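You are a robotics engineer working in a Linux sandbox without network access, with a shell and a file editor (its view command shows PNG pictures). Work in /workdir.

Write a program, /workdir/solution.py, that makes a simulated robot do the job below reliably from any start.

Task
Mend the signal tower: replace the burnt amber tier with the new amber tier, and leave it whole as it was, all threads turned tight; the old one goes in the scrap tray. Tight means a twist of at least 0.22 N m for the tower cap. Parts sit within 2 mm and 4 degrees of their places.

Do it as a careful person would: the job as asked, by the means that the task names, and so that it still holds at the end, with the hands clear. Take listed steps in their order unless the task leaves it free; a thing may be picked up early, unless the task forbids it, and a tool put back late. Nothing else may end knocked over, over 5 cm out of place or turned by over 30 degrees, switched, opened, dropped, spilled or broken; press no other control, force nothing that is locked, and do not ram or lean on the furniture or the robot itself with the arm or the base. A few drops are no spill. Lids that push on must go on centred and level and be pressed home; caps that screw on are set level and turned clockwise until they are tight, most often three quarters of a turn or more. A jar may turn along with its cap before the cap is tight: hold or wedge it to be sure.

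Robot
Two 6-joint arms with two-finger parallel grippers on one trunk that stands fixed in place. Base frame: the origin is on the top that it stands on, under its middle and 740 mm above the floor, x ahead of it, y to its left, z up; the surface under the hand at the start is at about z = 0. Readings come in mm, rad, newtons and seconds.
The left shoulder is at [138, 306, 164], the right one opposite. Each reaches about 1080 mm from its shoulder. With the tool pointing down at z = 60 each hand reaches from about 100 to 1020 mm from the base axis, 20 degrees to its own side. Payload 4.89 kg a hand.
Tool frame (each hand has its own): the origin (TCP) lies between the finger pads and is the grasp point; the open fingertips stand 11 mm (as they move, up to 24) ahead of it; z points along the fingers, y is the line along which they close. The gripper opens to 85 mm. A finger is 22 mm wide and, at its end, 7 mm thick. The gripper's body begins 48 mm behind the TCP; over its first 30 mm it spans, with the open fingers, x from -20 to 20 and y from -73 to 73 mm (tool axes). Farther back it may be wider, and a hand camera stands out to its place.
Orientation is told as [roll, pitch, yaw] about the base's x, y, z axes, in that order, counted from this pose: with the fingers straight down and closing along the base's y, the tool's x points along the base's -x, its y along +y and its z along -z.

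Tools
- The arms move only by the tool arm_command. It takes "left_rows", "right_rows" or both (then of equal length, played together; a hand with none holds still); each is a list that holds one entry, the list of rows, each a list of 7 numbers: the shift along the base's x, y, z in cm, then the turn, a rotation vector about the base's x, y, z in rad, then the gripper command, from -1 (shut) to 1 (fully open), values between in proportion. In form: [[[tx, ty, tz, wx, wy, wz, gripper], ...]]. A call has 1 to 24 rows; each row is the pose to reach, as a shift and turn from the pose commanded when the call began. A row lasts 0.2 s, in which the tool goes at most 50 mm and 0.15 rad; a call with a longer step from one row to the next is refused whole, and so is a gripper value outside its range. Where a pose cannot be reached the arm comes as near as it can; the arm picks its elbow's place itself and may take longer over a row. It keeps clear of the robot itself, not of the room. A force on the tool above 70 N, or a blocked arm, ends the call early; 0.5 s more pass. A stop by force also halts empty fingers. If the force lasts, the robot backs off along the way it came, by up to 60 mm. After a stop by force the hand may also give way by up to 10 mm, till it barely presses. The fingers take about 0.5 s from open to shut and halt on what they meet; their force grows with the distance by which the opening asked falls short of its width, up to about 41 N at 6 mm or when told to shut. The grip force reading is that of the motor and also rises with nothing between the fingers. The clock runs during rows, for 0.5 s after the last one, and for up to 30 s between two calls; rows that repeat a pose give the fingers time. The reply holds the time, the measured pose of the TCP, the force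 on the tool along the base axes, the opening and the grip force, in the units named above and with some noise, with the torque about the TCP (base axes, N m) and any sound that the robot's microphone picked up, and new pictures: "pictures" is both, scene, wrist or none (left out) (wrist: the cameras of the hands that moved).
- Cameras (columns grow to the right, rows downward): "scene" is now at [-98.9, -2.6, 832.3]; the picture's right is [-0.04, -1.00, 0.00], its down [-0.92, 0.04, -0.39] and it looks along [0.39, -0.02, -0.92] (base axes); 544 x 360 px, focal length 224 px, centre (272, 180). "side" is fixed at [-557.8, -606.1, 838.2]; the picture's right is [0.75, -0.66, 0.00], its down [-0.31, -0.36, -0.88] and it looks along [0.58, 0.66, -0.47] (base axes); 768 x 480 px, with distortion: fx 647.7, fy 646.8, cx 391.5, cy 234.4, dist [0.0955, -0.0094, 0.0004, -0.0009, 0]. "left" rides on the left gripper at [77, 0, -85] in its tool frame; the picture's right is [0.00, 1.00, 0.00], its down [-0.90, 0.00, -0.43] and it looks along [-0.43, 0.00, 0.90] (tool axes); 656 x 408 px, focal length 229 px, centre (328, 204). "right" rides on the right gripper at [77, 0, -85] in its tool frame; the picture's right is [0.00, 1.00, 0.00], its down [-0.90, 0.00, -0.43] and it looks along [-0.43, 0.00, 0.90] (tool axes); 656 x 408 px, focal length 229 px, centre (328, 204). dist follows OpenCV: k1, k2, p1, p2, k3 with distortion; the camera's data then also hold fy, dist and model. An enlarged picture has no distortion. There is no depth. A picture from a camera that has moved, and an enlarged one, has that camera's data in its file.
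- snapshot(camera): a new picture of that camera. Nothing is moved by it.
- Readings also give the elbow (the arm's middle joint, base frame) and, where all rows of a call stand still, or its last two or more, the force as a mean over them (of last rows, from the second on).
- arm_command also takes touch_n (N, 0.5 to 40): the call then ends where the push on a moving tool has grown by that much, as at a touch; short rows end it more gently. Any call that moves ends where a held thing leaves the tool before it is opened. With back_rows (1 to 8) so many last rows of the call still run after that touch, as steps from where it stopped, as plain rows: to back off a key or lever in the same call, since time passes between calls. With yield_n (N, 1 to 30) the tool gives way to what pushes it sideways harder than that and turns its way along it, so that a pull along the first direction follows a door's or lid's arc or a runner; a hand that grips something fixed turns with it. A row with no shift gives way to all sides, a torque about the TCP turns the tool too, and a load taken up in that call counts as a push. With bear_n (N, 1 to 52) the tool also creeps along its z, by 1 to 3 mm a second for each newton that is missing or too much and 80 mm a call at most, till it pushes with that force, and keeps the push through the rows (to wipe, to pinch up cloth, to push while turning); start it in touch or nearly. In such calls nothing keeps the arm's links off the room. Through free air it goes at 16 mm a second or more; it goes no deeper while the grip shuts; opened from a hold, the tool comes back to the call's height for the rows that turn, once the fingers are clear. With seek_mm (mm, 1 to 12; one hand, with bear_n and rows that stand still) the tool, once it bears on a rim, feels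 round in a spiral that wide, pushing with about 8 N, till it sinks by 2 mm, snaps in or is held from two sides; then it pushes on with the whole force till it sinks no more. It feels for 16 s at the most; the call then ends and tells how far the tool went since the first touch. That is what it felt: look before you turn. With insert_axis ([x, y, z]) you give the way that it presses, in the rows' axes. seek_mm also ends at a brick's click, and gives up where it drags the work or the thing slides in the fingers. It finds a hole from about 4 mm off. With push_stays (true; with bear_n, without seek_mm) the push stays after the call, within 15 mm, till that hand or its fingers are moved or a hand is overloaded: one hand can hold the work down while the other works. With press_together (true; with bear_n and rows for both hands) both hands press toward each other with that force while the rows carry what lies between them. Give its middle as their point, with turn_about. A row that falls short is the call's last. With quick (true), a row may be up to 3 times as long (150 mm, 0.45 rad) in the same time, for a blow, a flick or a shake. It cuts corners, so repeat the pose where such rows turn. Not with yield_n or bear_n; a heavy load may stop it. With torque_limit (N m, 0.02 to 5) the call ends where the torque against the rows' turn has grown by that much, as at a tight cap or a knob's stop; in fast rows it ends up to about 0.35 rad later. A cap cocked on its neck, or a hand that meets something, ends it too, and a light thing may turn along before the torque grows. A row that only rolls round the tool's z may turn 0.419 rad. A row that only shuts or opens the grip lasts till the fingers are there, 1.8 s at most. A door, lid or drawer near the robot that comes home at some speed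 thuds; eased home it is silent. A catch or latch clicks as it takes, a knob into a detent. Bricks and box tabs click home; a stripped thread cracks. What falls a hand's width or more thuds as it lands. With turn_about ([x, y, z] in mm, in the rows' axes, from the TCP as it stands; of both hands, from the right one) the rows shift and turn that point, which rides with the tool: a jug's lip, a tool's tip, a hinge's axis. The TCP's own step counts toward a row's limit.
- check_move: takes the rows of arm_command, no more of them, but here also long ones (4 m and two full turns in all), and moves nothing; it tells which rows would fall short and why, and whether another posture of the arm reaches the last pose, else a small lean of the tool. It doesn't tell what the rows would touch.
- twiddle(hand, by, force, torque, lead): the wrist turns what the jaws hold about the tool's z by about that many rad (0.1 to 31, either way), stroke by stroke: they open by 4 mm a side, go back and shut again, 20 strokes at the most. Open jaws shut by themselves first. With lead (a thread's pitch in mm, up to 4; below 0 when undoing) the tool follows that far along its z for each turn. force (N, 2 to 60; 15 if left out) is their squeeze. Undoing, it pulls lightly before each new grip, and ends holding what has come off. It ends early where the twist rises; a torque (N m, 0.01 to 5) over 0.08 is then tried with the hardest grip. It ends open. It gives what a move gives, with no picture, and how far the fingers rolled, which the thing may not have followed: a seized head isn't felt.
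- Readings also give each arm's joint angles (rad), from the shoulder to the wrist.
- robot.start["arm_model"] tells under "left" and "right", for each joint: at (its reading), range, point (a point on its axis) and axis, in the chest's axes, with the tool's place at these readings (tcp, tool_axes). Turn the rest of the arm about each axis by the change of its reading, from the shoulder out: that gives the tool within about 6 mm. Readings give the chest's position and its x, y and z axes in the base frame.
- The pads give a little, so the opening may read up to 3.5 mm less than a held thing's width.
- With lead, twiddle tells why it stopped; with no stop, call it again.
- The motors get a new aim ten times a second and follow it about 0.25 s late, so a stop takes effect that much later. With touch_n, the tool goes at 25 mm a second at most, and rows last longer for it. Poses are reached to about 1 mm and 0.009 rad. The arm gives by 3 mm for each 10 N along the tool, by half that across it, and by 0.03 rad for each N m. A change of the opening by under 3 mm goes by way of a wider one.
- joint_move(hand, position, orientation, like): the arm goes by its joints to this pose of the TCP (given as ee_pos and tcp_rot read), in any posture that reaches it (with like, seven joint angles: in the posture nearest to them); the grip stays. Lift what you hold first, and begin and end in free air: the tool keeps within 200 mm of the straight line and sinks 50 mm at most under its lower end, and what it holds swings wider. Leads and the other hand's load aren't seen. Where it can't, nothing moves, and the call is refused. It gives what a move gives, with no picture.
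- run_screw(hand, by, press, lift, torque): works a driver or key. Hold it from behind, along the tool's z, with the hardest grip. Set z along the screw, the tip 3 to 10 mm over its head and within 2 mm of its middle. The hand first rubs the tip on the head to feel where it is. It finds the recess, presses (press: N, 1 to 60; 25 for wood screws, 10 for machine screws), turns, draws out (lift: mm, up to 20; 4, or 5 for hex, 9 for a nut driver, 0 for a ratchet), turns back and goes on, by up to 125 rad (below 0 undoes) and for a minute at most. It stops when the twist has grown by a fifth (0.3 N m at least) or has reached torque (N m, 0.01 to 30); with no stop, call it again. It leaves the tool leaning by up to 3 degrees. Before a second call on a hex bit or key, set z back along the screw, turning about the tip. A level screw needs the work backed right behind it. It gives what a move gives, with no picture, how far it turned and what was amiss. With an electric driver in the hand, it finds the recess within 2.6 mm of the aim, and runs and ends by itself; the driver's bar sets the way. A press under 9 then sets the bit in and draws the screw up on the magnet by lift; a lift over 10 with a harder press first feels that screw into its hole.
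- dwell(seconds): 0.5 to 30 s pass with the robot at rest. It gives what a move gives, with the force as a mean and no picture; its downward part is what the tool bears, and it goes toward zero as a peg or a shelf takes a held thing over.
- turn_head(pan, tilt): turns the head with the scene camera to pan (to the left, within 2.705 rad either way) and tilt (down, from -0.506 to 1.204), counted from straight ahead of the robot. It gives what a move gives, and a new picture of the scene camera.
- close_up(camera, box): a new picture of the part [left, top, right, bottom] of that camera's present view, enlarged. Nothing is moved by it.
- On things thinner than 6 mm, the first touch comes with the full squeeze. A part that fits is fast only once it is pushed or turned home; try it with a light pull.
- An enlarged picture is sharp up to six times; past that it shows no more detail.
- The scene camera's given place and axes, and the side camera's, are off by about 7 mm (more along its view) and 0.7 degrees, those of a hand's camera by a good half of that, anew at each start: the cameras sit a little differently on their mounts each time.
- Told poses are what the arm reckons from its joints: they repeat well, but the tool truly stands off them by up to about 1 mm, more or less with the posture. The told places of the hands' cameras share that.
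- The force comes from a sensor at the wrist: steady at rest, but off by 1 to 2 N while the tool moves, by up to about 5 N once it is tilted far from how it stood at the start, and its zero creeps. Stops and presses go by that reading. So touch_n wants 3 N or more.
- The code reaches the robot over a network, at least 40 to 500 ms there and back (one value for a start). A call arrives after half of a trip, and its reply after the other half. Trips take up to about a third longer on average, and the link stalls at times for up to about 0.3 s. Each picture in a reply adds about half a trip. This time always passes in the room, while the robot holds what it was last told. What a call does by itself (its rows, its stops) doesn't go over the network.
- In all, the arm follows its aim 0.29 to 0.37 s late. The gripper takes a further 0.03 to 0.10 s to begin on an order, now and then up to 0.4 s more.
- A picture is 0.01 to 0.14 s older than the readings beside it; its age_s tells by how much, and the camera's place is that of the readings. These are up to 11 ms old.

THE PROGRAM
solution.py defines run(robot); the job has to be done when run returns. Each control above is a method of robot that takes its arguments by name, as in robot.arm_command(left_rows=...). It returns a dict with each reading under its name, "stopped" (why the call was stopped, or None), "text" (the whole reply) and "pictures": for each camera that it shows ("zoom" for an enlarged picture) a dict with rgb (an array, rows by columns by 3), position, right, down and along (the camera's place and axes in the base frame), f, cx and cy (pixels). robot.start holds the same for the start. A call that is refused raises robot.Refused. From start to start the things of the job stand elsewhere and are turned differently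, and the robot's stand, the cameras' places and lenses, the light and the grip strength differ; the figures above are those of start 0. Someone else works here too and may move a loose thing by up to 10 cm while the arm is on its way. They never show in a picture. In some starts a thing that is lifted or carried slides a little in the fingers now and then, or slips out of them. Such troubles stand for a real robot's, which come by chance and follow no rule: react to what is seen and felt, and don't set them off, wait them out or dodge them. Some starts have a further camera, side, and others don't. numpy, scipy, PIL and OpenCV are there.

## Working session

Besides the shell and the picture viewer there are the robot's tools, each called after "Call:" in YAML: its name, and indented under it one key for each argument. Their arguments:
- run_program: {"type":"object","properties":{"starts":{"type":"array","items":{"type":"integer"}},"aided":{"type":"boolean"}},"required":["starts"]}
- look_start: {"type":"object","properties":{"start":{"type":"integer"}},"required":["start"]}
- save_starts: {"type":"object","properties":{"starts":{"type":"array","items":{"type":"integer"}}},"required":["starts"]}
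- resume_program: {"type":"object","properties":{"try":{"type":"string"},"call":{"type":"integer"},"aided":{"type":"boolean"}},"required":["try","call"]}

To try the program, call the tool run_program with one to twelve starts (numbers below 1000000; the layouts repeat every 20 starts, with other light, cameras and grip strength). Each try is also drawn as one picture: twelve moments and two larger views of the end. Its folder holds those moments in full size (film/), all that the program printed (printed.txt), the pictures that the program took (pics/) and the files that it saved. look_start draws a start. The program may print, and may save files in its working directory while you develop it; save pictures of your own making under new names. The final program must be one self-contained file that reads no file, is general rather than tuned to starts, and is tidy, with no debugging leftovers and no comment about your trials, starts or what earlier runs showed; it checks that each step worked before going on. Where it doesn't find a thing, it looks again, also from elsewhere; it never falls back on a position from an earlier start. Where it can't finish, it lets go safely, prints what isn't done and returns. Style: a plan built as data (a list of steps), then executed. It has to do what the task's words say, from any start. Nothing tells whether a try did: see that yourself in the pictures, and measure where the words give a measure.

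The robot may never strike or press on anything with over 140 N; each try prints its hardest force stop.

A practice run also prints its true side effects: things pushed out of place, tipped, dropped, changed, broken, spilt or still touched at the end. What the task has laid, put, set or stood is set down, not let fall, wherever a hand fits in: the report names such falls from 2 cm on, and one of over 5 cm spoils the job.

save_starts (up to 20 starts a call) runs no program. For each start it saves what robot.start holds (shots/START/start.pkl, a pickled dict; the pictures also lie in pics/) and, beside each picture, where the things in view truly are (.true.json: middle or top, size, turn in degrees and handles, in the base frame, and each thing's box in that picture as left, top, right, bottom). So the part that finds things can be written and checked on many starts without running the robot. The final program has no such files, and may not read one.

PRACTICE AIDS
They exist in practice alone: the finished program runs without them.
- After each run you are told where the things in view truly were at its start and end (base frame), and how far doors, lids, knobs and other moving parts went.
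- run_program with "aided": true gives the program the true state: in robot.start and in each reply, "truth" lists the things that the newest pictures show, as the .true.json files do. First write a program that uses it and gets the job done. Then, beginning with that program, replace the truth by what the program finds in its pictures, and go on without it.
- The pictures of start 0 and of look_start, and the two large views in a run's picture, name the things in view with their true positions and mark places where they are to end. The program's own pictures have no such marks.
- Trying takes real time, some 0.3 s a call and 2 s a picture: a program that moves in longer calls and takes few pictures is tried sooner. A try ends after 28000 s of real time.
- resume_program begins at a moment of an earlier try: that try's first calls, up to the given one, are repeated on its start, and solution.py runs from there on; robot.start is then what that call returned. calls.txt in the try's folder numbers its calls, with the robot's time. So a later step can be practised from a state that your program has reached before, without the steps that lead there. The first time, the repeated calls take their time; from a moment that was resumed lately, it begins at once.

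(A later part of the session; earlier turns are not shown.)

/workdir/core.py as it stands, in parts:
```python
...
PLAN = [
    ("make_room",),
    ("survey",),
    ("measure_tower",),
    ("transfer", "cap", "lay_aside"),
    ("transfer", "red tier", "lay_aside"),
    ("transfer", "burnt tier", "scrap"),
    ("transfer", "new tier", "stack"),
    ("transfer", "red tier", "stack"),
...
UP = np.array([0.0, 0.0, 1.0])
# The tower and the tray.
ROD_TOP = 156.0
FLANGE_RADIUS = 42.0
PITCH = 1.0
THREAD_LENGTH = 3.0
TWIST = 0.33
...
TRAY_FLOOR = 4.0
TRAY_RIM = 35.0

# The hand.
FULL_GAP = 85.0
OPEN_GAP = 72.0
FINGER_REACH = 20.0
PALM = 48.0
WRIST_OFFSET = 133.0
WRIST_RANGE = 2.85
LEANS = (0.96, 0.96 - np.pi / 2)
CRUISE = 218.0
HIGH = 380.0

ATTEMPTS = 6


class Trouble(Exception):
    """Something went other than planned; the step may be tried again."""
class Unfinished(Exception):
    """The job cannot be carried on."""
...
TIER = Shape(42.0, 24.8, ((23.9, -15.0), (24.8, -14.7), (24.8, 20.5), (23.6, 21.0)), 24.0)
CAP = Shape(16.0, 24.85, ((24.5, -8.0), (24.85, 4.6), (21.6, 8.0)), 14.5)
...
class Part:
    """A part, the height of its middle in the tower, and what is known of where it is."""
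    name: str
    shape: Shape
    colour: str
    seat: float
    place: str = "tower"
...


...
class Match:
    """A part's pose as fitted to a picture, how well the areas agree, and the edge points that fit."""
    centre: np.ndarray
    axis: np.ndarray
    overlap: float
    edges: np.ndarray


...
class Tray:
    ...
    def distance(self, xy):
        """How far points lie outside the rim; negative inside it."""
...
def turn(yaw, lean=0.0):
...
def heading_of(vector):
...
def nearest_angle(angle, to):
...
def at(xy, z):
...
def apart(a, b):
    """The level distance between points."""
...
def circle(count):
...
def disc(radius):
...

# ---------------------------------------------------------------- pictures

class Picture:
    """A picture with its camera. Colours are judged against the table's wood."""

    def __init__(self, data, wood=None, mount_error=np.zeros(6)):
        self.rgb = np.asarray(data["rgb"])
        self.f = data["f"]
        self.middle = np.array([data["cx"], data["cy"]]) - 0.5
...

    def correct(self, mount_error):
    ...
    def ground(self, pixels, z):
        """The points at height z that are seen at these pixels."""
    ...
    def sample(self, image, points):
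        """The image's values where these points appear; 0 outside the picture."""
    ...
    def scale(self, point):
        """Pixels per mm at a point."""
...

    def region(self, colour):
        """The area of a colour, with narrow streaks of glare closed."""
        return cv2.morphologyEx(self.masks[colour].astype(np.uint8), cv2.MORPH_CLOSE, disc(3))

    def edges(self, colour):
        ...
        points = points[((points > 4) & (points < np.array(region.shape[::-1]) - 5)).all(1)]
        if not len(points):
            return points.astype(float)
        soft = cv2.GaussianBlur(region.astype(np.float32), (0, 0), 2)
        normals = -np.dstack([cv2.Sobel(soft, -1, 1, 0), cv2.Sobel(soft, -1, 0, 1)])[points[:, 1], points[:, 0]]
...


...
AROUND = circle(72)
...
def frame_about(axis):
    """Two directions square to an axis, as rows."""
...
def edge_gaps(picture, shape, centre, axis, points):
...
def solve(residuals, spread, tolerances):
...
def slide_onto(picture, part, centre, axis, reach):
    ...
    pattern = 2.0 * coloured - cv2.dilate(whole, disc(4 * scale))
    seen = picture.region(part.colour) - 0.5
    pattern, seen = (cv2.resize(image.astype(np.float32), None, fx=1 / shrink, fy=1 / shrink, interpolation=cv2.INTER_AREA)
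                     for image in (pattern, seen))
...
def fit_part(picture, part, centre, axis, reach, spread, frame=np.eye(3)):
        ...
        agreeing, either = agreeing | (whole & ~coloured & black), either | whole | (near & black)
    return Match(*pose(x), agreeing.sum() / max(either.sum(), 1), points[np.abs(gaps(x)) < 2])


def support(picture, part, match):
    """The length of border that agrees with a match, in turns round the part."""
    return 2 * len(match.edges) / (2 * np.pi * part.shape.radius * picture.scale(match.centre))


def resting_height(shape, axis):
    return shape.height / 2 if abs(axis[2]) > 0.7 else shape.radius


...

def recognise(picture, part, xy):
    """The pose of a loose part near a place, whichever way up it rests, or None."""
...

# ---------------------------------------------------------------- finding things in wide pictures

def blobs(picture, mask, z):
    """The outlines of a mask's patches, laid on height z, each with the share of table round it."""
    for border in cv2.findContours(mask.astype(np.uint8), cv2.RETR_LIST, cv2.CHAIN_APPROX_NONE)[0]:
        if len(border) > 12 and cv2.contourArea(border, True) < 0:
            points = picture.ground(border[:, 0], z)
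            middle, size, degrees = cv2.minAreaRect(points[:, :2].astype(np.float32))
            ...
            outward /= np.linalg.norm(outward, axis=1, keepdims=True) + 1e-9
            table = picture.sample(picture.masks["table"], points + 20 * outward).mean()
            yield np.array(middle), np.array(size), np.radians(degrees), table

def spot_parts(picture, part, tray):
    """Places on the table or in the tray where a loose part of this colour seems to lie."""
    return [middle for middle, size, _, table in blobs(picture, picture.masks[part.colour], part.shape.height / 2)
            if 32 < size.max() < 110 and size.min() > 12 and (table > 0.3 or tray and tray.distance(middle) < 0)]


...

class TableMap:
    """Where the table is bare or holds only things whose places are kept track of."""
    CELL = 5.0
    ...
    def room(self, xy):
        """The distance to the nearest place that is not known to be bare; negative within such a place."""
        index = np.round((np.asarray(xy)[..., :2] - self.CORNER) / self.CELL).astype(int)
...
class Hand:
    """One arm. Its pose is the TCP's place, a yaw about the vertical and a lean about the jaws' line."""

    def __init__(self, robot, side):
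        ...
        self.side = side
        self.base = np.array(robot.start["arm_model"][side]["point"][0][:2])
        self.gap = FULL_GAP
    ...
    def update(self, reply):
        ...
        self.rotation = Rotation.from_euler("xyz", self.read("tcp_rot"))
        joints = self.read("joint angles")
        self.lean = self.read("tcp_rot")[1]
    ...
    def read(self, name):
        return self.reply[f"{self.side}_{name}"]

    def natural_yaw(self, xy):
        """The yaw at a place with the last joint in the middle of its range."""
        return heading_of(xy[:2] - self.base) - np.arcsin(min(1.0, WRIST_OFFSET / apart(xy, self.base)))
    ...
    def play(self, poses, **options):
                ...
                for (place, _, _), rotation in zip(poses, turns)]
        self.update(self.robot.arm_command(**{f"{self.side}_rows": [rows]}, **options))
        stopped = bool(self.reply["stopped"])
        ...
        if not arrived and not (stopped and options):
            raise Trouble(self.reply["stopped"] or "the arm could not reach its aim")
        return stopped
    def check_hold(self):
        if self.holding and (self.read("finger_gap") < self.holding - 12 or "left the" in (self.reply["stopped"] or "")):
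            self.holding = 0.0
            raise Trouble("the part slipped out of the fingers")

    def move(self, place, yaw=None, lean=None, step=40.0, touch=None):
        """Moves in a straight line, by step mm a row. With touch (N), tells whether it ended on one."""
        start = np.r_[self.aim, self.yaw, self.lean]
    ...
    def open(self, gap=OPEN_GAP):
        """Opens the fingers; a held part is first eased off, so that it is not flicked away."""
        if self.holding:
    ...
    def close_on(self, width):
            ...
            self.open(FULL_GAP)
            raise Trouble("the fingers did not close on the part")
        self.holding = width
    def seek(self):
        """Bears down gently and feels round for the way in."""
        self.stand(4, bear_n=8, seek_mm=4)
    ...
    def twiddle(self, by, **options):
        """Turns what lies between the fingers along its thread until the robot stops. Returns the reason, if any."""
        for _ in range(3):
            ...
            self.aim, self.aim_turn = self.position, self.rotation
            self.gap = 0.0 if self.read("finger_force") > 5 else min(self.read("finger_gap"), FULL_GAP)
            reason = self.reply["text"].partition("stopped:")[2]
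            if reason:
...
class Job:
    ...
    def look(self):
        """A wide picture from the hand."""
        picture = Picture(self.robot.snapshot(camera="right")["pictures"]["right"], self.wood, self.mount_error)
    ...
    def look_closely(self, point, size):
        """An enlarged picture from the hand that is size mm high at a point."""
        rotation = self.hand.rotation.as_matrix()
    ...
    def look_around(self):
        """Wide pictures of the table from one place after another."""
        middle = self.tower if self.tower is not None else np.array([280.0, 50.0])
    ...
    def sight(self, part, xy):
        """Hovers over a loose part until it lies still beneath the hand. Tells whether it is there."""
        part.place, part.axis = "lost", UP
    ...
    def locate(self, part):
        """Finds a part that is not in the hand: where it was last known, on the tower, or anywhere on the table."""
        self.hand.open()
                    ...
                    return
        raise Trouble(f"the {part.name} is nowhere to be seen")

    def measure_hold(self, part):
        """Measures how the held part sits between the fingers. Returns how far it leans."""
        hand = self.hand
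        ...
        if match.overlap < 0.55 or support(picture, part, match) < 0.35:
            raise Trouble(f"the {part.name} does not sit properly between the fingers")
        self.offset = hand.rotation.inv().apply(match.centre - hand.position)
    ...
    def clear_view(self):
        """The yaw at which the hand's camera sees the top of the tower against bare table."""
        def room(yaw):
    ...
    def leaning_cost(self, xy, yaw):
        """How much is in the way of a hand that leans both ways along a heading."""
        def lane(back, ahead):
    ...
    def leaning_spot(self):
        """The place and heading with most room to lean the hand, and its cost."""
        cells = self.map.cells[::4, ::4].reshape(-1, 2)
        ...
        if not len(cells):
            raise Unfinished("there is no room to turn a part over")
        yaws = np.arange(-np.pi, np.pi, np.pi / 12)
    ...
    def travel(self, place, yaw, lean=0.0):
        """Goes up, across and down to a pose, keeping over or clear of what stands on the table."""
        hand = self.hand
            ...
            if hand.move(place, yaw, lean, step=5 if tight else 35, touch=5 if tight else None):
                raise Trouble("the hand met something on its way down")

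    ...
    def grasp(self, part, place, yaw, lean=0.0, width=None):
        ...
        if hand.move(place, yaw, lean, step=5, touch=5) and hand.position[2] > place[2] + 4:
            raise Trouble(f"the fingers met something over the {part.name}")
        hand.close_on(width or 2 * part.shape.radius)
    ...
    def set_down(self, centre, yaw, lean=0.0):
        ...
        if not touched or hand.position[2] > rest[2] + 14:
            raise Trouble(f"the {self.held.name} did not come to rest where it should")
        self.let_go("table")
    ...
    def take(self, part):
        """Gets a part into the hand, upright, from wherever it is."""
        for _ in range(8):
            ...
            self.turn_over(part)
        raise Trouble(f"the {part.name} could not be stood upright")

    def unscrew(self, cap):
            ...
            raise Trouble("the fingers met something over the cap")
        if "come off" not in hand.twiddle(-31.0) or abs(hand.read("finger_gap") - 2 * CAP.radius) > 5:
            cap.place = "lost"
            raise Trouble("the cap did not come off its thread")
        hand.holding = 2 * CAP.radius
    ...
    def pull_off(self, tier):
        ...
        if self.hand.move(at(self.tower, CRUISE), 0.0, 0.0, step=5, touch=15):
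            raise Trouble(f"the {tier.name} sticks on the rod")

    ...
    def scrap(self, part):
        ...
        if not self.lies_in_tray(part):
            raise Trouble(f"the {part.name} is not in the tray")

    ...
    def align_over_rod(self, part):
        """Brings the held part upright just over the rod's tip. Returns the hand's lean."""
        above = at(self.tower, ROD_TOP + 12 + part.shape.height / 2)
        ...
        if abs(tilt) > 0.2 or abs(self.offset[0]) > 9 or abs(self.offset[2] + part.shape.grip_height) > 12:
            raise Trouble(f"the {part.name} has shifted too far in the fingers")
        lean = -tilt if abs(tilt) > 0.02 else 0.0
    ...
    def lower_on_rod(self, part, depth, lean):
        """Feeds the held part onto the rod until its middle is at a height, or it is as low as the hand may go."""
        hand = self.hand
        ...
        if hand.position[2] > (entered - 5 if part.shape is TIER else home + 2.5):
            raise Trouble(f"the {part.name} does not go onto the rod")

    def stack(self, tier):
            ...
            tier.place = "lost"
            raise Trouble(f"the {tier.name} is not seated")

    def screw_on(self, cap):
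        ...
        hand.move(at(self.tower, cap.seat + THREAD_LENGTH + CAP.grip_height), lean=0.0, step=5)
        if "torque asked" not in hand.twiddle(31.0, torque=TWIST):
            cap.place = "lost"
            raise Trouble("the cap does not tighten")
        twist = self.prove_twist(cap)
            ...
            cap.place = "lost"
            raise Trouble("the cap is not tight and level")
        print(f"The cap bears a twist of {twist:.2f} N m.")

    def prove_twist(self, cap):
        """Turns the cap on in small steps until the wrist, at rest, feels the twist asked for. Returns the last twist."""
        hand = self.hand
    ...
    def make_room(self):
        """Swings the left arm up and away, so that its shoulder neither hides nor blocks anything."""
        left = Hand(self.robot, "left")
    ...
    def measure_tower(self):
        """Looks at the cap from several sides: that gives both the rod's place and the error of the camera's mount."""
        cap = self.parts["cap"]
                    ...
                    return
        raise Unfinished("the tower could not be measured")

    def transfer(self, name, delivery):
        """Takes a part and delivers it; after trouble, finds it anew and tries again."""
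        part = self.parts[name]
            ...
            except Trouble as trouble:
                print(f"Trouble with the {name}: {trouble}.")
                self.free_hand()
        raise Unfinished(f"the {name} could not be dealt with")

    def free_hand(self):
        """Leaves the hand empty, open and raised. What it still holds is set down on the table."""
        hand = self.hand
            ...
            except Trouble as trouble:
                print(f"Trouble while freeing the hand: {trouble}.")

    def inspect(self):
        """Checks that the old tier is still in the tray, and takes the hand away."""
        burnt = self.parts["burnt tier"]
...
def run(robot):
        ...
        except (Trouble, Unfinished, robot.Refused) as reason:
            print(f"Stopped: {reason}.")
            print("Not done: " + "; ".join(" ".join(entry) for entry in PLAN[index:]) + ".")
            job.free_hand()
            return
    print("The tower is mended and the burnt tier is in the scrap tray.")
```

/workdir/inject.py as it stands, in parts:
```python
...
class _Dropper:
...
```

View /workdir/v/b.png

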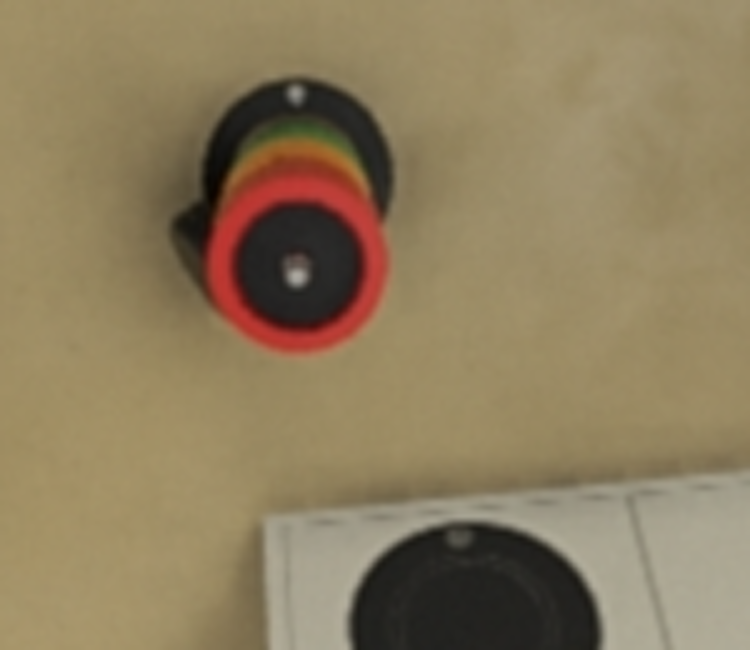

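```bash
cd /workdir && cp core.py core_v2.py && python3 - <<'E'
s=open('core.py').read()
def rep(a,b,n=1):
    global s
    assert s.count(a)==n,(a,s.count(a))
    s=s.replace(a,b)

rep('''    ("measure_tower",),
''','''    ("measure_tower",),
    ("find", "new tier"),
''')
rep('''ROD_TOP = 156.0
FLANGE_RADIUS = 42.0
''','''ROD_RADIUS, ROD_TOP = 4.0, 156.0
FLANGE_RADIUS, FLANGE_TOP = 42.0, 6.0
GREEN_TOP = 76.0
''')
rep('''TRAY_RIM = 35.0
''','''TRAY_RIM = 35.0
TRAY_WALL = 9.0
TALLEST = 270.0
''')
rep('''FINGER_REACH = 20.0
''','''FINGER_REACH = 20.0
FINGER_WIDTH = 22.0
''')
rep('''ATTEMPTS = 6
''','''ATTEMPTS = 8
''')
rep('''    """A part, the height of its middle in the tower, and what is known of where it is."""
''','''    """A part, the height of its middle in the tower, and what is known of where it is.

    Its place is "tower", "perched" (askew on the tower), "table" (or tray), "hand" or "lost".
    """
''')
rep('''    """A part's pose as fitted to a picture, how well the areas agree, and the edge points that fit."""
    centre: np.ndarray
    axis: np.ndarray
    overlap: float
    edges: np.ndarray
''','''    """A part's pose as fitted to a picture, and how well the areas agree.

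    Edges are the border points that fit; support is their length, in turns round the part.
    """
    centre: np.ndarray
    axis: np.ndarray
    overlap: float
    edges: np.ndarray
    support: float
''')
rep('''    def __init__(self, data, wood=None, mount_error=np.zeros(6)):
        self.rgb = np.asarray(data["rgb"])
''','''    def __init__(self, data, wood=None, mount_error=np.zeros(6), slack=3.0):
        self.rgb = np.asarray(data["rgb"])
        self.slack = slack
        self.hidden = np.zeros(self.rgb.shape[:2], bool)
''')
rep('''    def region(self, colour):
        """The area of a colour, with narrow streaks of glare closed."""
        return cv2.morphologyEx(self.masks[colour].astype(np.uint8), cv2.MORPH_CLOSE, disc(3))
''','''    def hide(self, xy, cylinders):
        """Leaves out of account where upright cylinders (radius, top) at a place appear, give or take the slack."""
        pixels = np.moveaxis(np.indices(self.hidden.shape)[::-1], 0, -1)
        foot = self.ground(pixels, 0.0)[..., :2]
        for radius, top in cylinders:
            rise = self.ground(pixels, top + self.slack)[..., :2] - foot
            share = np.clip(((xy - foot) * rise).sum(-1) / ((rise ** 2).sum(-1) + 1e-9), 0, 1)
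            self.hidden |= apart(foot + share[..., None] * rise, xy) < radius + self.slack

    def region(self, colour):
        """The area of a colour, with narrow streaks of glare closed."""
        return cv2.morphologyEx(self.masks[colour].astype(np.uint8), cv2.MORPH_CLOSE, disc(3)) & ~self.hidden
''')
rep('''        if not len(points):
            return points.astype(float)
''','''        points = points[cv2.dilate(self.hidden.astype(np.uint8), disc(3))[points[:, 1], points[:, 0]] == 0]
        if not len(points):
            return points.astype(float)
''')
rep('''    seen = picture.region(part.colour) - 0.5
''','''    seen = picture.region(part.colour) - 0.5 * ~picture.hidden
''')
rep('''    return Match(*pose(x), agreeing.sum() / max(either.sum(), 1), points[np.abs(gaps(x)) < 2])


def support(picture, part, match):
    """The length of border that agrees with a match, in turns round the part."""
    return 2 * len(match.edges) / (2 * np.pi * part.shape.radius * picture.scale(match.centre))


def resting_height(shape, axis):
    return shape.height / 2 if abs(axis[2]) > 0.7 else shape.radius
''','''    shown = ~picture.hidden
    edges = points[np.abs(gaps(x)) < 2]
    border = 2 * np.pi * shape.radius * picture.scale(pose(x)[0]) * max(whole[shown].sum() / max(whole.sum(), 1), 0.5)
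    return Match(*pose(x), agreeing[shown].sum() / max(either[shown].sum(), 1), edges, 2 * len(edges) / border)


def resting_height(shape, axis):
    """How high a part's middle is over what it rests on."""
    return shape.height / 2 * abs(axis[2]) + shape.radius * np.linalg.norm(axis[:2])
''')
a=s.index('def recognise(picture, part, xy):');b=s.index('# ---------------------------------------------------------------- finding things in wide')
s=s[:a]+'''# The ways a loose part may rest: the axes to start from, how far they may turn, and a handicap.
POSTURES = (([UP, -UP], (0, 0, 0), 0.0),
            ([at(heading, 0) for heading in circle(10)], (0, 0, 0.4), 0.0),
            ([at(0.8 * heading, z) for heading in circle(6) for z in (0.6, -0.6)], (0.3, 0.3, 0.3), 0.05))


def recognise(picture, part, foot, possible):
    """The pose of a loose part near a point on the table, whichever way it rests, or None."""
    best, merit = None, 0.7
    for axes, turns, handicap in POSTURES:
        if merit > 0.93 - handicap:
            break
        for axis in axes:
            match = fit_part(picture, part, foot + resting_height(part.shape, axis) * UP, axis, 45, (5, 5, 1.5, *turns))
            if match.overlap - handicap > merit and match.support > 0.4 and possible(part, match):
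                best, merit = match, match.overlap - handicap
    if best is None or part.colour == "amber" and shows_burns(picture, best) != part.burnt:
        return None
    if part.shape is CAP and abs(best.axis[2]) > 0.99:
        best.axis = -UP if shows_hole(picture, best) else UP
    return best


'''+s[b:]
rep('''    """The outlines of a mask's patches, laid on height z, each with the share of table round it."""
    for border in cv2.findContours(mask.astype(np.uint8), cv2.RETR_LIST, cv2.CHAIN_APPROX_NONE)[0]:
        if len(border) > 12 and cv2.contourArea(border, True) < 0:
''','''    """The rectangles round a mask's whole patches, laid on height z, each with the share of table round it."""
    for border in cv2.findContours(mask.astype(np.uint8), cv2.RETR_LIST, cv2.CHAIN_APPROX_NONE)[0]:
        whole = border.min() > 0 and (border < np.array(mask.shape[::-1]) - 1).all()
        if whole and len(border) > 12 and cv2.contourArea(border, True) < 0:
''')
rep('''            table = picture.sample(picture.masks["table"], points + 20 * outward).mean()
''','''            table = picture.sample(picture.masks["table"] | picture.hidden, points + 20 * outward).mean()
''')
rep('''    return [middle for middle, size, _, table in blobs(picture, picture.masks[part.colour], part.shape.height / 2)
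            if 32 < size.max() < 110 and size.min() > 12 and (table > 0.3 or tray and tray.distance(middle) < 0)]
''','''    mask = picture.masks[part.colour] & ~picture.hidden
    return [middle for middle, size, _, table in blobs(picture, mask, part.shape.height / 2)
            if 26 < size.max() < 110 and size.min() > 9 and (table > 0.3 or tray.distance(middle) < 0)]
''')
a=s.index('class TableMap:')
open('head.py','w').write(s[:a])
E
cat > body.py <<'E'
# ---------------------------------------------------------------- room on the table

class TableMap:
    """Where the table is bare or holds only things whose places are kept track of."""
    CELL = 5.0
    CORNER = np.array([-200.0, -900.0])

    def __init__(self):
        self.cells = np.moveaxis(np.mgrid[0:230, 0:380], 0, -1) * self.CELL + self.CORNER
        self.bare = np.zeros(self.cells.shape[:2], bool)
        self.distances = np.zeros(self.bare.shape)

    def mark(self, bare):
        self.bare |= bare
        cleaned = cv2.morphologyEx(self.bare.astype(np.uint8), cv2.MORPH_CLOSE, disc(2))
        free, taken = (cv2.distanceTransform(mask, cv2.DIST_L2, 5) for mask in (cleaned, 1 - cleaned))
        self.distances = (free - taken) * self.CELL

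    def add(self, picture):
        self.mark(picture.sample(picture.masks["table"], np.dstack([self.cells, np.zeros(self.bare.shape)])))

    def room(self, xy):
        """The distance to the nearest place that is not known to be bare; negative within such a place."""
        index = np.round((np.asarray(xy)[..., :2] - self.CORNER) / self.CELL).astype(int)
        index = np.clip(index, 0, np.array(self.bare.shape) - 1)
        return self.distances[index[..., 0], index[..., 1]]


def underside(x_from, x_to, y_from, y_to, z):
    """Points on a level rectangle and on its mirror image in y."""
    xs, ys = (np.linspace(a, b, int((b - a) / 10) + 2) for a, b in ((x_from, x_to), (y_from, y_to)))
    return [(x, side * y, z) for x in xs for y in ys for side in (-1, 1)]


# The fingertips, the knuckles, the gripper's body, the wrist and the camera, from the TCP of a hand pointing down.
HAND_POINTS = np.array(underside(-11, 11, 25, 47, -FINGER_REACH) + underside(-14, 14, 40, 62, 15)
                       + underside(-20, 20, 0, 74, 40) + underside(-42, 42, 0, 42, 80) + underside(-105, -42, 0, 26, 72))


class Bench:
    """What is known of the things on the table, and of the room that they leave for the arm."""

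    def __init__(self, base, other_base):
        self.base = base
        self.other_base = other_base
        self.parts = {part.name: part for part in (
            Part("cap", CAP, "black", 156.0),
            Part("red tier", TIER, "red", 127.0),
            Part("burnt tier", TIER, "amber", 91.0, burnt=True),
            Part("new tier", TIER, "amber", 91.0, place="lost"))}
        self.subject = None
        self.tower = None
        self.tray = None
        self.map = TableMap()

    def bystanders(self):
        """The loose parts other than the one that is being dealt with."""
        return [part for part in self.parts.values() if part.place == "table" and part is not self.subject]

    def column(self):
        """The tower as it stands now: the radius and top of its flange, its stack and its rod."""
        tops = [part.seat + part.shape.height / 2 for part in self.parts.values() if part.place == "tower"]
        return [(FLANGE_RADIUS, FLANGE_TOP), (CAP.radius, max(tops, default=GREEN_TOP)), (ROD_RADIUS, ROD_TOP)]

    def floor(self, xy):
        return TRAY_FLOOR if self.tray.distance(xy[:2]) < 0 else 0.0

    def note(self, part, centre, axis=UP):
        """Records where a loose part lies."""
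        part.place, part.centre, part.axis = "table", centre, axis
        self.map.mark(apart(self.map.cells, centre) < part.shape.radius + 18)

    def possible(self, part, match):
        """Whether a loose part could lie like this without reaching into the tower."""
        rim = match.centre + part.shape.radius * AROUND @ frame_about(match.axis)
        return min(apart(point, self.tower).min() for point in (rim, match.centre)) > CAP.radius - 5

    def candidates(self, picture, part):
        """Places within reach where a part seems to lie, the likeliest first."""
        picture.hide(self.tower, self.column())
        places = [xy for xy in spot_parts(picture, part, self.tray)
                  if all(apart(xy, other.centre) > 25 for other in self.bystanders()) and self.map.room(xy) > -45
                  and 200 < apart(xy, self.base) < 950 and apart(xy, self.other_base) > 130]
        return sorted(places, key=lambda xy: apart(xy, self.tower if part.centre is None else part.centre))

    def room(self, xy, z):
        """The distance from points to the nearest thing; whatever is not kept track of counts as tall."""
        solids = [(self.map.room(xy), TALLEST), (np.abs(self.tray.distance(xy) + TRAY_WALL / 2) - TRAY_WALL / 2, TRAY_RIM)]
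        solids += [(apart(xy, self.tower) - radius, top) for radius, top in self.column()]
        solids += [(apart(xy, part.centre) - part.shape.radius, 2 * part.shape.radius) for part in self.bystanders()]
        return np.min([np.maximum(level, z - top) for level, top in solids], 0)

    def room_below(self, xy):
        """The level distance to anything at all."""
        return np.minimum(self.room(xy, -100.0), self.tray.distance(xy))

    def room_above(self, xy):
        """The level distance to anything tall."""
        return np.minimum(self.map.room(xy), apart(xy, self.tower) - CAP.radius)

    def clearance(self, place, yaw, lean):
        """The room round the open hand at a pose."""
        points = place + HAND_POINTS @ turn(yaw, lean).T
        return self.room(points[:, :2], points[:, 2]).min()

    def tightest(self, stops):
        """The least room along a path."""
        return min(self.map.room(np.linspace(a, b, 40)).min() for a, b in zip(stops, stops[1:]))

    def free_spot(self, shunned):
        """A bare place near the tower with room for the hand, away from the shunned places."""
        cells = self.map.cells.reshape(-1, 2)
        reach = apart(cells, self.base)
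        cells = cells[(reach > 330) & (reach < 680) & (cells[:, 0] > 200)]
        room = np.min([self.room_below(cells) - 85, self.room_above(cells) - 110]
                      + [apart(cells, place) - 80 for place in shunned], 0)
        return cells[np.argmax(10 * np.minimum(room, 0) - apart(cells, self.tower))]

    def leaning_cost(self, xy, yaw):
        """How much is in the way of a hand that leans both ways along a heading."""
        def lane(back, ahead):
            points = np.mgrid[back:ahead + 1:35, -80:81:40].reshape(2, -1).T @ turn(yaw)[:2, :2].T
            return np.asarray(xy)[..., None, :] + points

        reach = apart(xy, self.base)
        outward = (np.asarray(xy) - self.base) @ turn(yaw)[:2, 0] / reach
        return (3 * np.maximum(15 - self.room_below(lane(-150, 130)), 0).sum(-1)
                + np.maximum(20 - self.room_above(lane(-200, 290)), 0).sum(-1)
                + 1e4 * ((reach < 460) | (reach > 760) | (outward < -0.1)))

    def leaning_spot(self):
        """The place and heading with most room to lean the hand, and its cost."""
        cells = self.map.cells[::4, ::4].reshape(-1, 2)
        reach = apart(cells, self.base)
        cells = cells[(self.room_below(cells) > 60) & (reach > 460) & (reach < 760)]
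        if not len(cells):
            raise Unfinished("there is no room to turn a part over")
        yaws = np.arange(-np.pi, np.pi, np.pi / 12)
        costs = np.array([np.max([self.leaning_cost(cells + shift, yaw + swing) for shift, swing in
                                  (((25, 0), 0.1), ((-25, 0), -0.1), ((0, 25), 0.1), ((0, -25), -0.1))], 0) for yaw in yaws])
        row, column = np.unravel_index(np.argmin(costs + 0.2 * apart(cells, self.tower)), costs.shape)
        return cells[column], yaws[row], costs[row, column]


# ---------------------------------------------------------------- the hand

class Hand:
    """One arm. Its pose is the TCP's place, a yaw about the vertical and a lean about the jaws' line."""

    def __init__(self, robot, side):
        self.robot = robot
        self.side = side
        self.base = np.array(robot.start["arm_model"][side]["point"][0][:2])
        self.gap = FULL_GAP
        self.holding = 0.0
        self.update(robot.start)
        self.aim, self.aim_turn = self.position, self.rotation

    def update(self, reply):
        self.reply = reply
        self.position = np.array(self.read("ee_pos"), float)
        self.rotation = Rotation.from_euler("xyz", self.read("tcp_rot"))
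        joints = self.read("joint angles")
        self.lean = self.read("tcp_rot")[1]
        self.yaw = nearest_angle(self.read("tcp_rot")[2], joints[0] - joints[-1] if self.side == "right" else 0.0)

    def read(self, name):
        return self.reply[f"{self.side}_{name}"]

    def natural_yaw(self, xy):
        """The yaw at a place with the last joint in the middle of its range."""
        return heading_of(xy[:2] - self.base) - np.arcsin(min(1.0, WRIST_OFFSET / apart(xy, self.base)))

    def reachable_yaw(self, xy, yaw):
        natural = self.natural_yaw(xy)
        return float(np.clip(nearest_angle(yaw, natural), natural - WRIST_RANGE, natural + WRIST_RANGE))

    def command(self, rows, **options):
        grip = 2 * self.gap / FULL_GAP - 1
        self.update(self.robot.arm_command(**{f"{self.side}_rows": [[[*row, grip] for row in rows]]}, **options))

    def play(self, poses, **options):
        """Goes through (place, yaw, lean) poses, one a row. Tells whether one of the options stopped it."""
        for first in range(0, len(poses), 23):
            places, turns = zip(*[(place, Rotation.from_matrix(turn(yaw, lean))) for place, yaw, lean in poses[first:first + 23]])
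            rows = [[*((place - self.aim) / 10).tolist(), *(rotation * self.aim_turn.inv()).as_rotvec().tolist()]
                    for place, rotation in zip(places, turns)]
            self.command(rows + rows[-1:], **options)
            stopped = self.reply["stopped"]
            if stopped or np.linalg.norm(self.position - places[-1]) > 4 or (self.rotation * turns[-1].inv()).magnitude() > 0.04:
                self.aim, self.aim_turn = self.position, self.rotation
                self.check_hold()
                if stopped and options:
                    return True
                raise Trouble(stopped or "the arm could not reach its aim")
            # The reading is noisy, so the record of the commanded pose follows it only in part.
            self.aim = 0.7 * places[-1] + 0.3 * self.position
            self.aim_turn = Rotation.concatenate([turns[-1], self.rotation]).mean([0.7, 0.3])
            self.check_hold()
        return False

    def check_hold(self):
        if self.holding and (self.read("finger_gap") < 0.75 * self.holding or "left the" in (self.reply["stopped"] or "")):
            self.holding = 0.0
            raise Trouble("the part slipped out of the fingers")

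    def move(self, place, yaw=None, lean=None, step=40.0, touch=None):
        """Moves in a straight line, by step mm a row. With touch (N), tells whether it ended on one."""
        start = np.r_[self.aim, self.yaw, self.lean]
        change = np.r_[place, self.yaw if yaw is None else yaw, self.lean if lean is None else lean] - start
        count = int(np.ceil(max(np.linalg.norm(change[:3]) / step, np.linalg.norm(change[3:]) / 0.12, 1)))
        states = [start + change * k / count for k in range(1, count + 1)]
        return self.play([(state[:3], state[3], state[4]) for state in states], **({"touch_n": touch} if touch else {}))

    def stand(self, rows, **options):
        self.command([[0.0] * 6] * rows, **options)

    def open(self, gap=OPEN_GAP):
        """Opens the fingers; a held part is first eased off, so that it is not flicked away."""
        if self.holding:
            self.gap, self.holding = min(self.holding + 6, gap), 0.0
            self.stand(2)
        if gap != self.gap:
            self.gap = gap
            self.stand(2)

    def close_on(self, width=None):
        """Shuts the fingers on a part of a known width, or of any."""
        self.gap = 0.0
        self.stand(3)
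        gap = self.read("finger_gap")
        if gap < 10 or width and abs(gap - width) > 5:
            self.open(FULL_GAP)
            raise Trouble("the fingers did not close on the part")
        self.holding = width or gap

    def seek(self):
        """Bears down gently and feels round for the way in."""
        self.stand(4, bear_n=8, seek_mm=4)
        self.aim, self.aim_turn = self.position, self.rotation
        self.check_hold()

    def twiddle(self, by, **options):
        """Turns what lies between the fingers along its thread until the robot stops. Returns the reason, if any."""
        for _ in range(3):
            self.update(self.robot.twiddle(hand=self.side, by=by, force=35, lead=float(np.copysign(PITCH, by)), **options))
            self.aim, self.aim_turn = self.position, self.rotation
            self.gap = 0.0 if self.read("finger_force") > 5 else min(self.read("finger_gap"), FULL_GAP)
            reason = self.reply["text"].partition("stopped:")[2]
            if reason:
                break
        return reason


# ---------------------------------------------------------------- the job

ALL_YAWS = np.arange(0, 2 * np.pi, np.pi / 12)


class Job:
    """The plan's steps and the skills that they are made of."""

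    def __init__(self, robot):
        self.robot = robot
        self.hand = Hand(robot, "right")
        self.left = Hand(robot, "left")
        self.bench = Bench(self.hand.base, self.left.base)
        self.first = Picture(robot.start["pictures"]["right"])
        self.mount = (self.hand.rotation.inv().apply(self.first.origin - self.hand.position),
                      self.hand.rotation.inv().as_matrix() @ self.first.axes)
        self.mount_error = np.zeros(6)
        self.wood = None
        # The held part, with its middle and axis in the hand's frame.
        self.held, self.offset, self.held_axis = None, np.zeros(3), UP
        # The poses tried since a part was last taken up or set down.
        self.tried = []

    # ---- looking

    def look(self):
        """A wide picture from the hand."""
        picture = Picture(self.robot.snapshot(camera="right")["pictures"]["right"], self.wood, self.mount_error)
        self.bench.map.add(picture)
        return picture

    def look_from_head(self):
        picture = Picture(self.robot.turn_head(pan=0.05, tilt=1.15)["pictures"]["scene"], slack=30.0)
        self.bench.map.add(picture)
        return picture

    def look_closely(self, point, size):
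        """An enlarged picture from the hand that is size mm high at a point."""
        rotation = self.hand.rotation.as_matrix()
        local = (point - self.hand.position - rotation @ self.mount[0]) @ rotation @ self.mount[1]
        limits = np.array(self.first.rgb.shape[1::-1])
        box = limits * np.clip(size * self.first.f / local[2] / limits[1], 1 / 6, 1)
        corner = np.clip(local[:2] / local[2] * self.first.f + self.first.middle - box / 2, 0, limits - box)
        reply = self.robot.close_up(camera="right", box=[int(v) for v in (*corner, *(corner + box))])
        return Picture(reply["pictures"]["zoom"], self.wood, self.mount_error)

    def look_around(self):
        """Wide pictures of the table from one place after another."""
        middle = self.bench.tower if self.bench.tower is not None else np.array([280.0, 50.0])
        for shift, yaw in (((0, 0), 0.0), ((0, -120), 3.0), ((-50, 130), 1.6), (None, None), ((150, -200), 0.0),
                           ((220, 200), 0.0), ((200, -330), -1.2)):
            if shift is None:
                yield self.look_from_head()
            else:
                self.travel(at(middle + shift, HIGH), self.hand.reachable_yaw(middle + shift, yaw))
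                yield self.look()

    def on_tower(self, part):
        """The pose of a part that is topmost on the tower, or None. The cap may also lie askew there."""
        seat = at(self.bench.tower, part.seat)
        self.travel(at(seat, max(part.seat + 60, 190)), self.clear_view())
        picture = self.look_closely(seat + 10 * UP, 95)
        match = fit_part(picture, part, seat, UP, 8, (1, 1, 5, 0.03, 0.03, 0))
        if part.shape is CAP and match.overlap < 0.93:
            askew = fit_part(picture, part, seat + 6 * UP, UP, 25, (6, 6, 3, 0.2, 0.2, 0))
            if askew.overlap > 0.75 and askew.support > max(match.support + 0.1, 0.5):
                return askew
        return match if match.overlap > 0.55 and match.support > 0.55 and apart(match.centre, seat) < 4 else None

    def is_seated(self, part):
        match = self.on_tower(part)
        return (match is not None and apart(match.centre, self.bench.tower) < 4 and match.axis[2] > np.cos(0.06)
                and abs(match.centre[2] - part.seat) < (2 if part.shape is CAP else 3))

    def viewpoint(self, xy):
        """A pose over a place from which the hand sees it against the table and could go on down."""
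        outward = heading_of(xy - self.bench.tower)
        if apart(xy, self.bench.tower) < 80:
            return self.choose([(at(xy, 185), outward + side * np.pi / 2, 0.0, 0.0) for side in (-1, 1)])
        return self.choose([(at(xy, z), yaw, 0.0, cost) for z, cost in ((100, 0), (185, 45), (300, 90)) for yaw in ALL_YAWS], drop=60)

    def sight(self, part, xy):
        """Hovers over a loose part until it lies still beneath the hand. Tells whether it is there."""
        bench = self.bench
        part.place, pose = "lost", None
        for _ in range(5):
            if pose is None or apart(xy, pose[0]) > 20:
                pose = self.viewpoint(xy)
            self.travel(at(xy, pose[0][2]), pose[1])
            picture = self.look_closely(at(xy, 25), 130)
            picture.hide(bench.tower, bench.column())
            match = recognise(picture, part, at(xy, bench.floor(xy)), bench.possible)
            if match is None:
                return False
            if apart(match.centre, xy) < (12 if abs(match.axis[2]) > 0.99 else 4):
                bench.note(part, match.centre, match.axis)
                return True
            xy = match.centre[:2]
        return False

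    def locate(self, part):
        """Finds a part that is not in the hand: where it was last known, on the tower, or anywhere on the table."""
        self.hand.open()
        if part.place == "table":
            if self.sight(part, part.centre[:2]):
                return
        elif apart(part.centre, self.bench.tower) < 120:
            match = self.on_tower(part)
            if match is not None:
                part.centre, part.axis = match.centre, match.axis
                part.place = "tower" if apart(match.centre, self.bench.tower) < 4 and match.axis[2] > np.cos(0.12) else "perched"
                return
        part.place = "lost"
        for picture in self.look_around():
            for xy in self.bench.candidates(picture, part)[:3]:
                if sum(apart(xy, place) < 25 for place, _, _ in self.tried) < 4 and self.sight(part, xy):
                    return
        raise Trouble(f"the {part.name} is nowhere to be seen")

    def measure_hold(self, part):
        """Measures how the held part sits between the fingers."""
        hand = self.hand
        guess = hand.position + hand.rotation.apply(self.offset)
        picture = self.look_closely(guess + UP * part.shape.height / 4, 85)
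        match = max((fit_part(picture, part, guess + rise * UP, UP, 14, (5, 1, 5, 0, 0.1, 0), turn(hand.yaw))
                     for rise in (0, -6, 6, -12)), key=lambda match: len(match.edges))
        if match.overlap < 0.55 or match.support < 0.35:
            raise Trouble(f"the {part.name} does not sit properly between the fingers")
        self.offset, self.held_axis = hand.rotation.inv().apply([match.centre - hand.position, match.axis])

    # ---- choosing poses

    def choose(self, options, drop=0.0):
        """The best of (place, yaw, lean, cost) options: by the room at drop mm below, the cost and earlier tries."""
        def merit(option):
            place, yaw, lean, cost = option
            room = self.bench.clearance(place - drop * UP, yaw, lean)
            repeats = sum(np.linalg.norm(place - tried[0]) < 20 and abs(yaw - tried[1]) < 0.6 and abs(lean - tried[2]) < 0.1
                          for tried in self.tried)
            return min(room, 25) + 3 * min(room, 5) - cost - abs(yaw) - 30 * repeats

        options = [(place, nearest_angle(yaw, self.hand.natural_yaw(place)), lean, cost) for place, yaw, lean, cost in options]
        pose = max((option for option in options if abs(option[1] - self.hand.natural_yaw(option[0])) <= WRIST_RANGE), key=merit)[:3]
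        self.tried.append(pose)
        return pose

    def clear_view(self):
        """The yaw at which the hand's camera sees the top of the tower against bare table."""
        def room(yaw):
            return self.bench.room_below(self.bench.tower + np.outer(np.arange(100, 280, 20), turn(yaw)[:2, 0])).min()

        yaws = self.hand.natural_yaw(self.bench.tower) + np.linspace(-WRIST_RANGE, WRIST_RANGE, 39)
        return max(yaws, key=lambda yaw: min(room(yaw), 40) - 10 * abs(yaw))

    def grip_pose(self, part):
        """The pose in which to grip a loose part as it lies. The hand leans only where it has no room otherwise."""
        slant = np.linalg.norm(part.axis[:2])
        if slant < 0.4:
            yaws = [(yaw, 5 * abs(np.sin(yaw / 2 - self.hand.yaw / 2))) for yaw in (self.hand.yaw, *ALL_YAWS)]
        else:
            ways = np.arange(0, 2 * np.pi, np.pi / 2 if slant > 0.95 else np.pi)
            yaws = [(heading_of(part.axis) + way + skew, 40 * abs(skew)) for way in ways for skew in np.linspace(-0.3, 0.3, 5)]
        options = []
        for lean in (0.0, -0.25, 0.25, -0.5, 0.5):
            lowest = self.bench.floor(part.centre) + FINGER_REACH * np.cos(lean) + FINGER_WIDTH / 2 * abs(np.sin(lean)) + 3
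            rise = max(part.shape.grip_height if slant < 0.4 else 8.0, (lowest - part.centre[2]) / np.cos(lean))
            options += [(part.centre + rise * turn(yaw, lean)[:, 2], yaw, lean, cost + (25 + 20 * abs(lean) if lean else 0))
                        for yaw, cost in yaws]
        pose = self.choose(options)
        if self.bench.clearance(*pose) < -8:
            raise Trouble(f"there is no room for the fingers round the {part.name}")
        return pose

    def levelling_lean(self):
        """The lean at which the held part stands or lies squarely."""
        if abs(self.held_axis[1]) > 0.7:
            return 0.0
        tilt = nearest_angle(4 * np.arctan2(self.held_axis[0], self.held_axis[2]), 0.0) / 4
        return float(np.clip(-tilt, -0.5, 0.5)) if abs(tilt) > 0.02 else 0.0

    # ---- moving

    def travel(self, place, yaw, lean=0.0):
        """Goes up, across and down to a pose, keeping over or clear of what stands on the table."""
        hand, bench = self.hand, self.bench
        if apart(place, hand.position) > 30 or abs(yaw - hand.yaw) > 0.3 or abs(lean - hand.lean) > 0.1:
            stops = [hand.aim[:2], place[:2]]
            height = max(CRUISE, place[2], hand.aim[2] if place[2] >= CRUISE else 0)
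            if bench.tower is not None:
                if bench.tightest(stops) < min(70, bench.map.room(np.array(stops)).min() - 15):
                    stops.insert(1, bench.tower)
                if bench.tightest(stops) < 0:
                    height = HIGH
            if hand.aim[2] < height - 5:
                hand.move(at(hand.aim, height), step=30)
            for stop in stops[1:]:
                hand.move(at(stop, height), yaw, lean, step=30 if hand.holding else 45)
        if np.linalg.norm(place - hand.aim) > 0.8 or abs(yaw - hand.yaw) + abs(lean - hand.lean) > 0.02:
            tight = place[2] < CRUISE and bench.clearance(place, yaw, lean) < 20
            if hand.move(place, yaw, lean, step=5 if tight else 35, touch=5 if tight else None):
                raise Trouble("the hand met something on its way down")

    def reach_for(self, part, place, yaw, lean=0.0):
        """Lowers the open hand round a part."""
        hand = self.hand
        self.travel(at(place, max(place[2] + 30, min(hand.aim[2], place[2] + 70))), yaw, lean)
        if hand.move(place, yaw, lean, step=5, touch=5) and hand.position[2] > place[2] + 4:
            raise Trouble(f"the fingers met something over the {part.name}")

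    def grasp(self, part, pose, width=None):
        self.reach_for(part, *pose)
        self.hand.close_on(width)
        self.take_hold(part)

    def take_hold(self, part):
        hand = self.hand
        self.held, part.place, self.tried = part, "hand", []
        self.offset, self.held_axis = hand.rotation.inv().apply([part.centre - hand.position, part.axis])
        self.offset[1] = 0.0

    def lift(self, z, step=5.0):
        """Draws the held part straight up. If it resists, it is left where it was. Tells whether it came."""
        hand = self.hand
        start = hand.aim
        if not hand.move(at(start, z), step=step, touch=12):
            return True
        hand.move(start, step=5, touch=20)
        self.let_go("lost")
        return False

    def let_go(self, place):
        hand = self.hand
        part, self.held = self.held, None
        part.place, part.centre = place, hand.position + hand.rotation.apply(self.offset)
        hand.open(max(OPEN_GAP, min(hand.holding + 20, FULL_GAP)))

    def resting_place(self, xy, yaw, lean):
        """Where the TCP is when the held part rests with its middle over a place."""
        height = self.bench.floor(xy) + resting_height(self.held.shape, turn(yaw, lean) @ self.held_axis)
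        return at(xy, height) - turn(yaw, lean) @ self.offset

    def set_down(self, xy, yaw, lean):
        """Lowers the held part at a place until it rests, and lets go."""
        hand = self.hand
        rest = self.resting_place(xy, yaw, lean)
        self.travel(at(rest, min(rest[2] + 65, max(hand.aim[2], rest[2] + 20))), yaw, lean)
        touched = (hand.move(rest + 12 * UP, yaw, lean, step=5, touch=5)
                   or hand.move(rest - 14 * UP, yaw, lean, step=1.2, touch=4))
        if not touched or hand.position[2] > rest[2] + 14:
            raise Trouble(f"the {self.held.name} did not come to rest where it should")
        self.let_go("table")
        self.tried = []
        hand.move(hand.aim + 55 * UP, yaw, lean, step=20)

    # ---- taking parts

    def take(self, part):
        """Gets a part into the hand, upright, from wherever it is."""
        for _ in range(8):
            if part.place != "tower":
                self.locate(part)
            if part.place == "tower":
                return self.unscrew(part) if part.shape is CAP else self.pull_off(part)
            upright = part.place == "table" and part.axis[2] > 0.99
            if not upright and self.can_turn_over(part):
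                self.turn_over(part)
                continue
            pose = self.grip_pose(part)
            if upright and not pose[2]:
                return self.grasp(part, pose, 2 * part.shape.radius)
            self.fetch(part, pose)
        raise Trouble(f"the {part.name} could not be stood upright")

    def unscrew(self, cap):
        """Takes the cap off the rod. If it only rests on the start of its thread, it is simply lifted."""
        hand, tower = self.hand, self.bench.tower
        hand.open()
        pose = (at(tower, cap.centre[2] + CAP.grip_height), 0.0, 0.0)
        cap.place = "lost"
        if cap.centre[2] > cap.seat + THREAD_LENGTH / 2:
            self.grasp(cap, pose, 2 * CAP.radius)
            if self.lift(hand.aim[2] + 8, step=1.0):
                return
        self.reach_for(cap, *pose)
        if "come off" not in hand.twiddle(-31.0) or abs(hand.read("finger_gap") - 2 * CAP.radius) > 5:
            raise Trouble("the cap did not come off its thread")
        hand.holding = 2 * CAP.radius
        cap.centre, cap.axis = at(tower, hand.position[2] - CAP.grip_height), UP
        self.take_hold(cap)
        hand.move(hand.aim + 25 * UP, lean=0.0, step=8)

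    def pull_off(self, tier):
        self.hand.open()
        tier.centre, tier.axis = at(self.bench.tower, tier.seat), UP
        self.travel(at(tier.centre, 185), 0.0)
        self.grasp(tier, (tier.centre + TIER.grip_height * UP, 0.0, 0.0), 2 * TIER.radius)
        if not self.lift(CRUISE):
            raise Trouble(f"the {tier.name} sticks on the rod")

    def fetch(self, part, pose):
        """Brings an awkwardly placed part into the open, lying so that it can be turned over there if need be."""
        hand = self.hand
        hand.open(80.0)
        self.grasp(part, pose)
        if not self.lift(hand.aim[2] + 35):
            raise Trouble(f"the {part.name} is caught")
        lean = self.levelling_lean()
        axis = turn(hand.yaw, lean) @ self.held_axis
        if axis[2] > 0.7:
            return self.lay_aside(part)
        spot, heading, _ = self.bench.leaning_spot()
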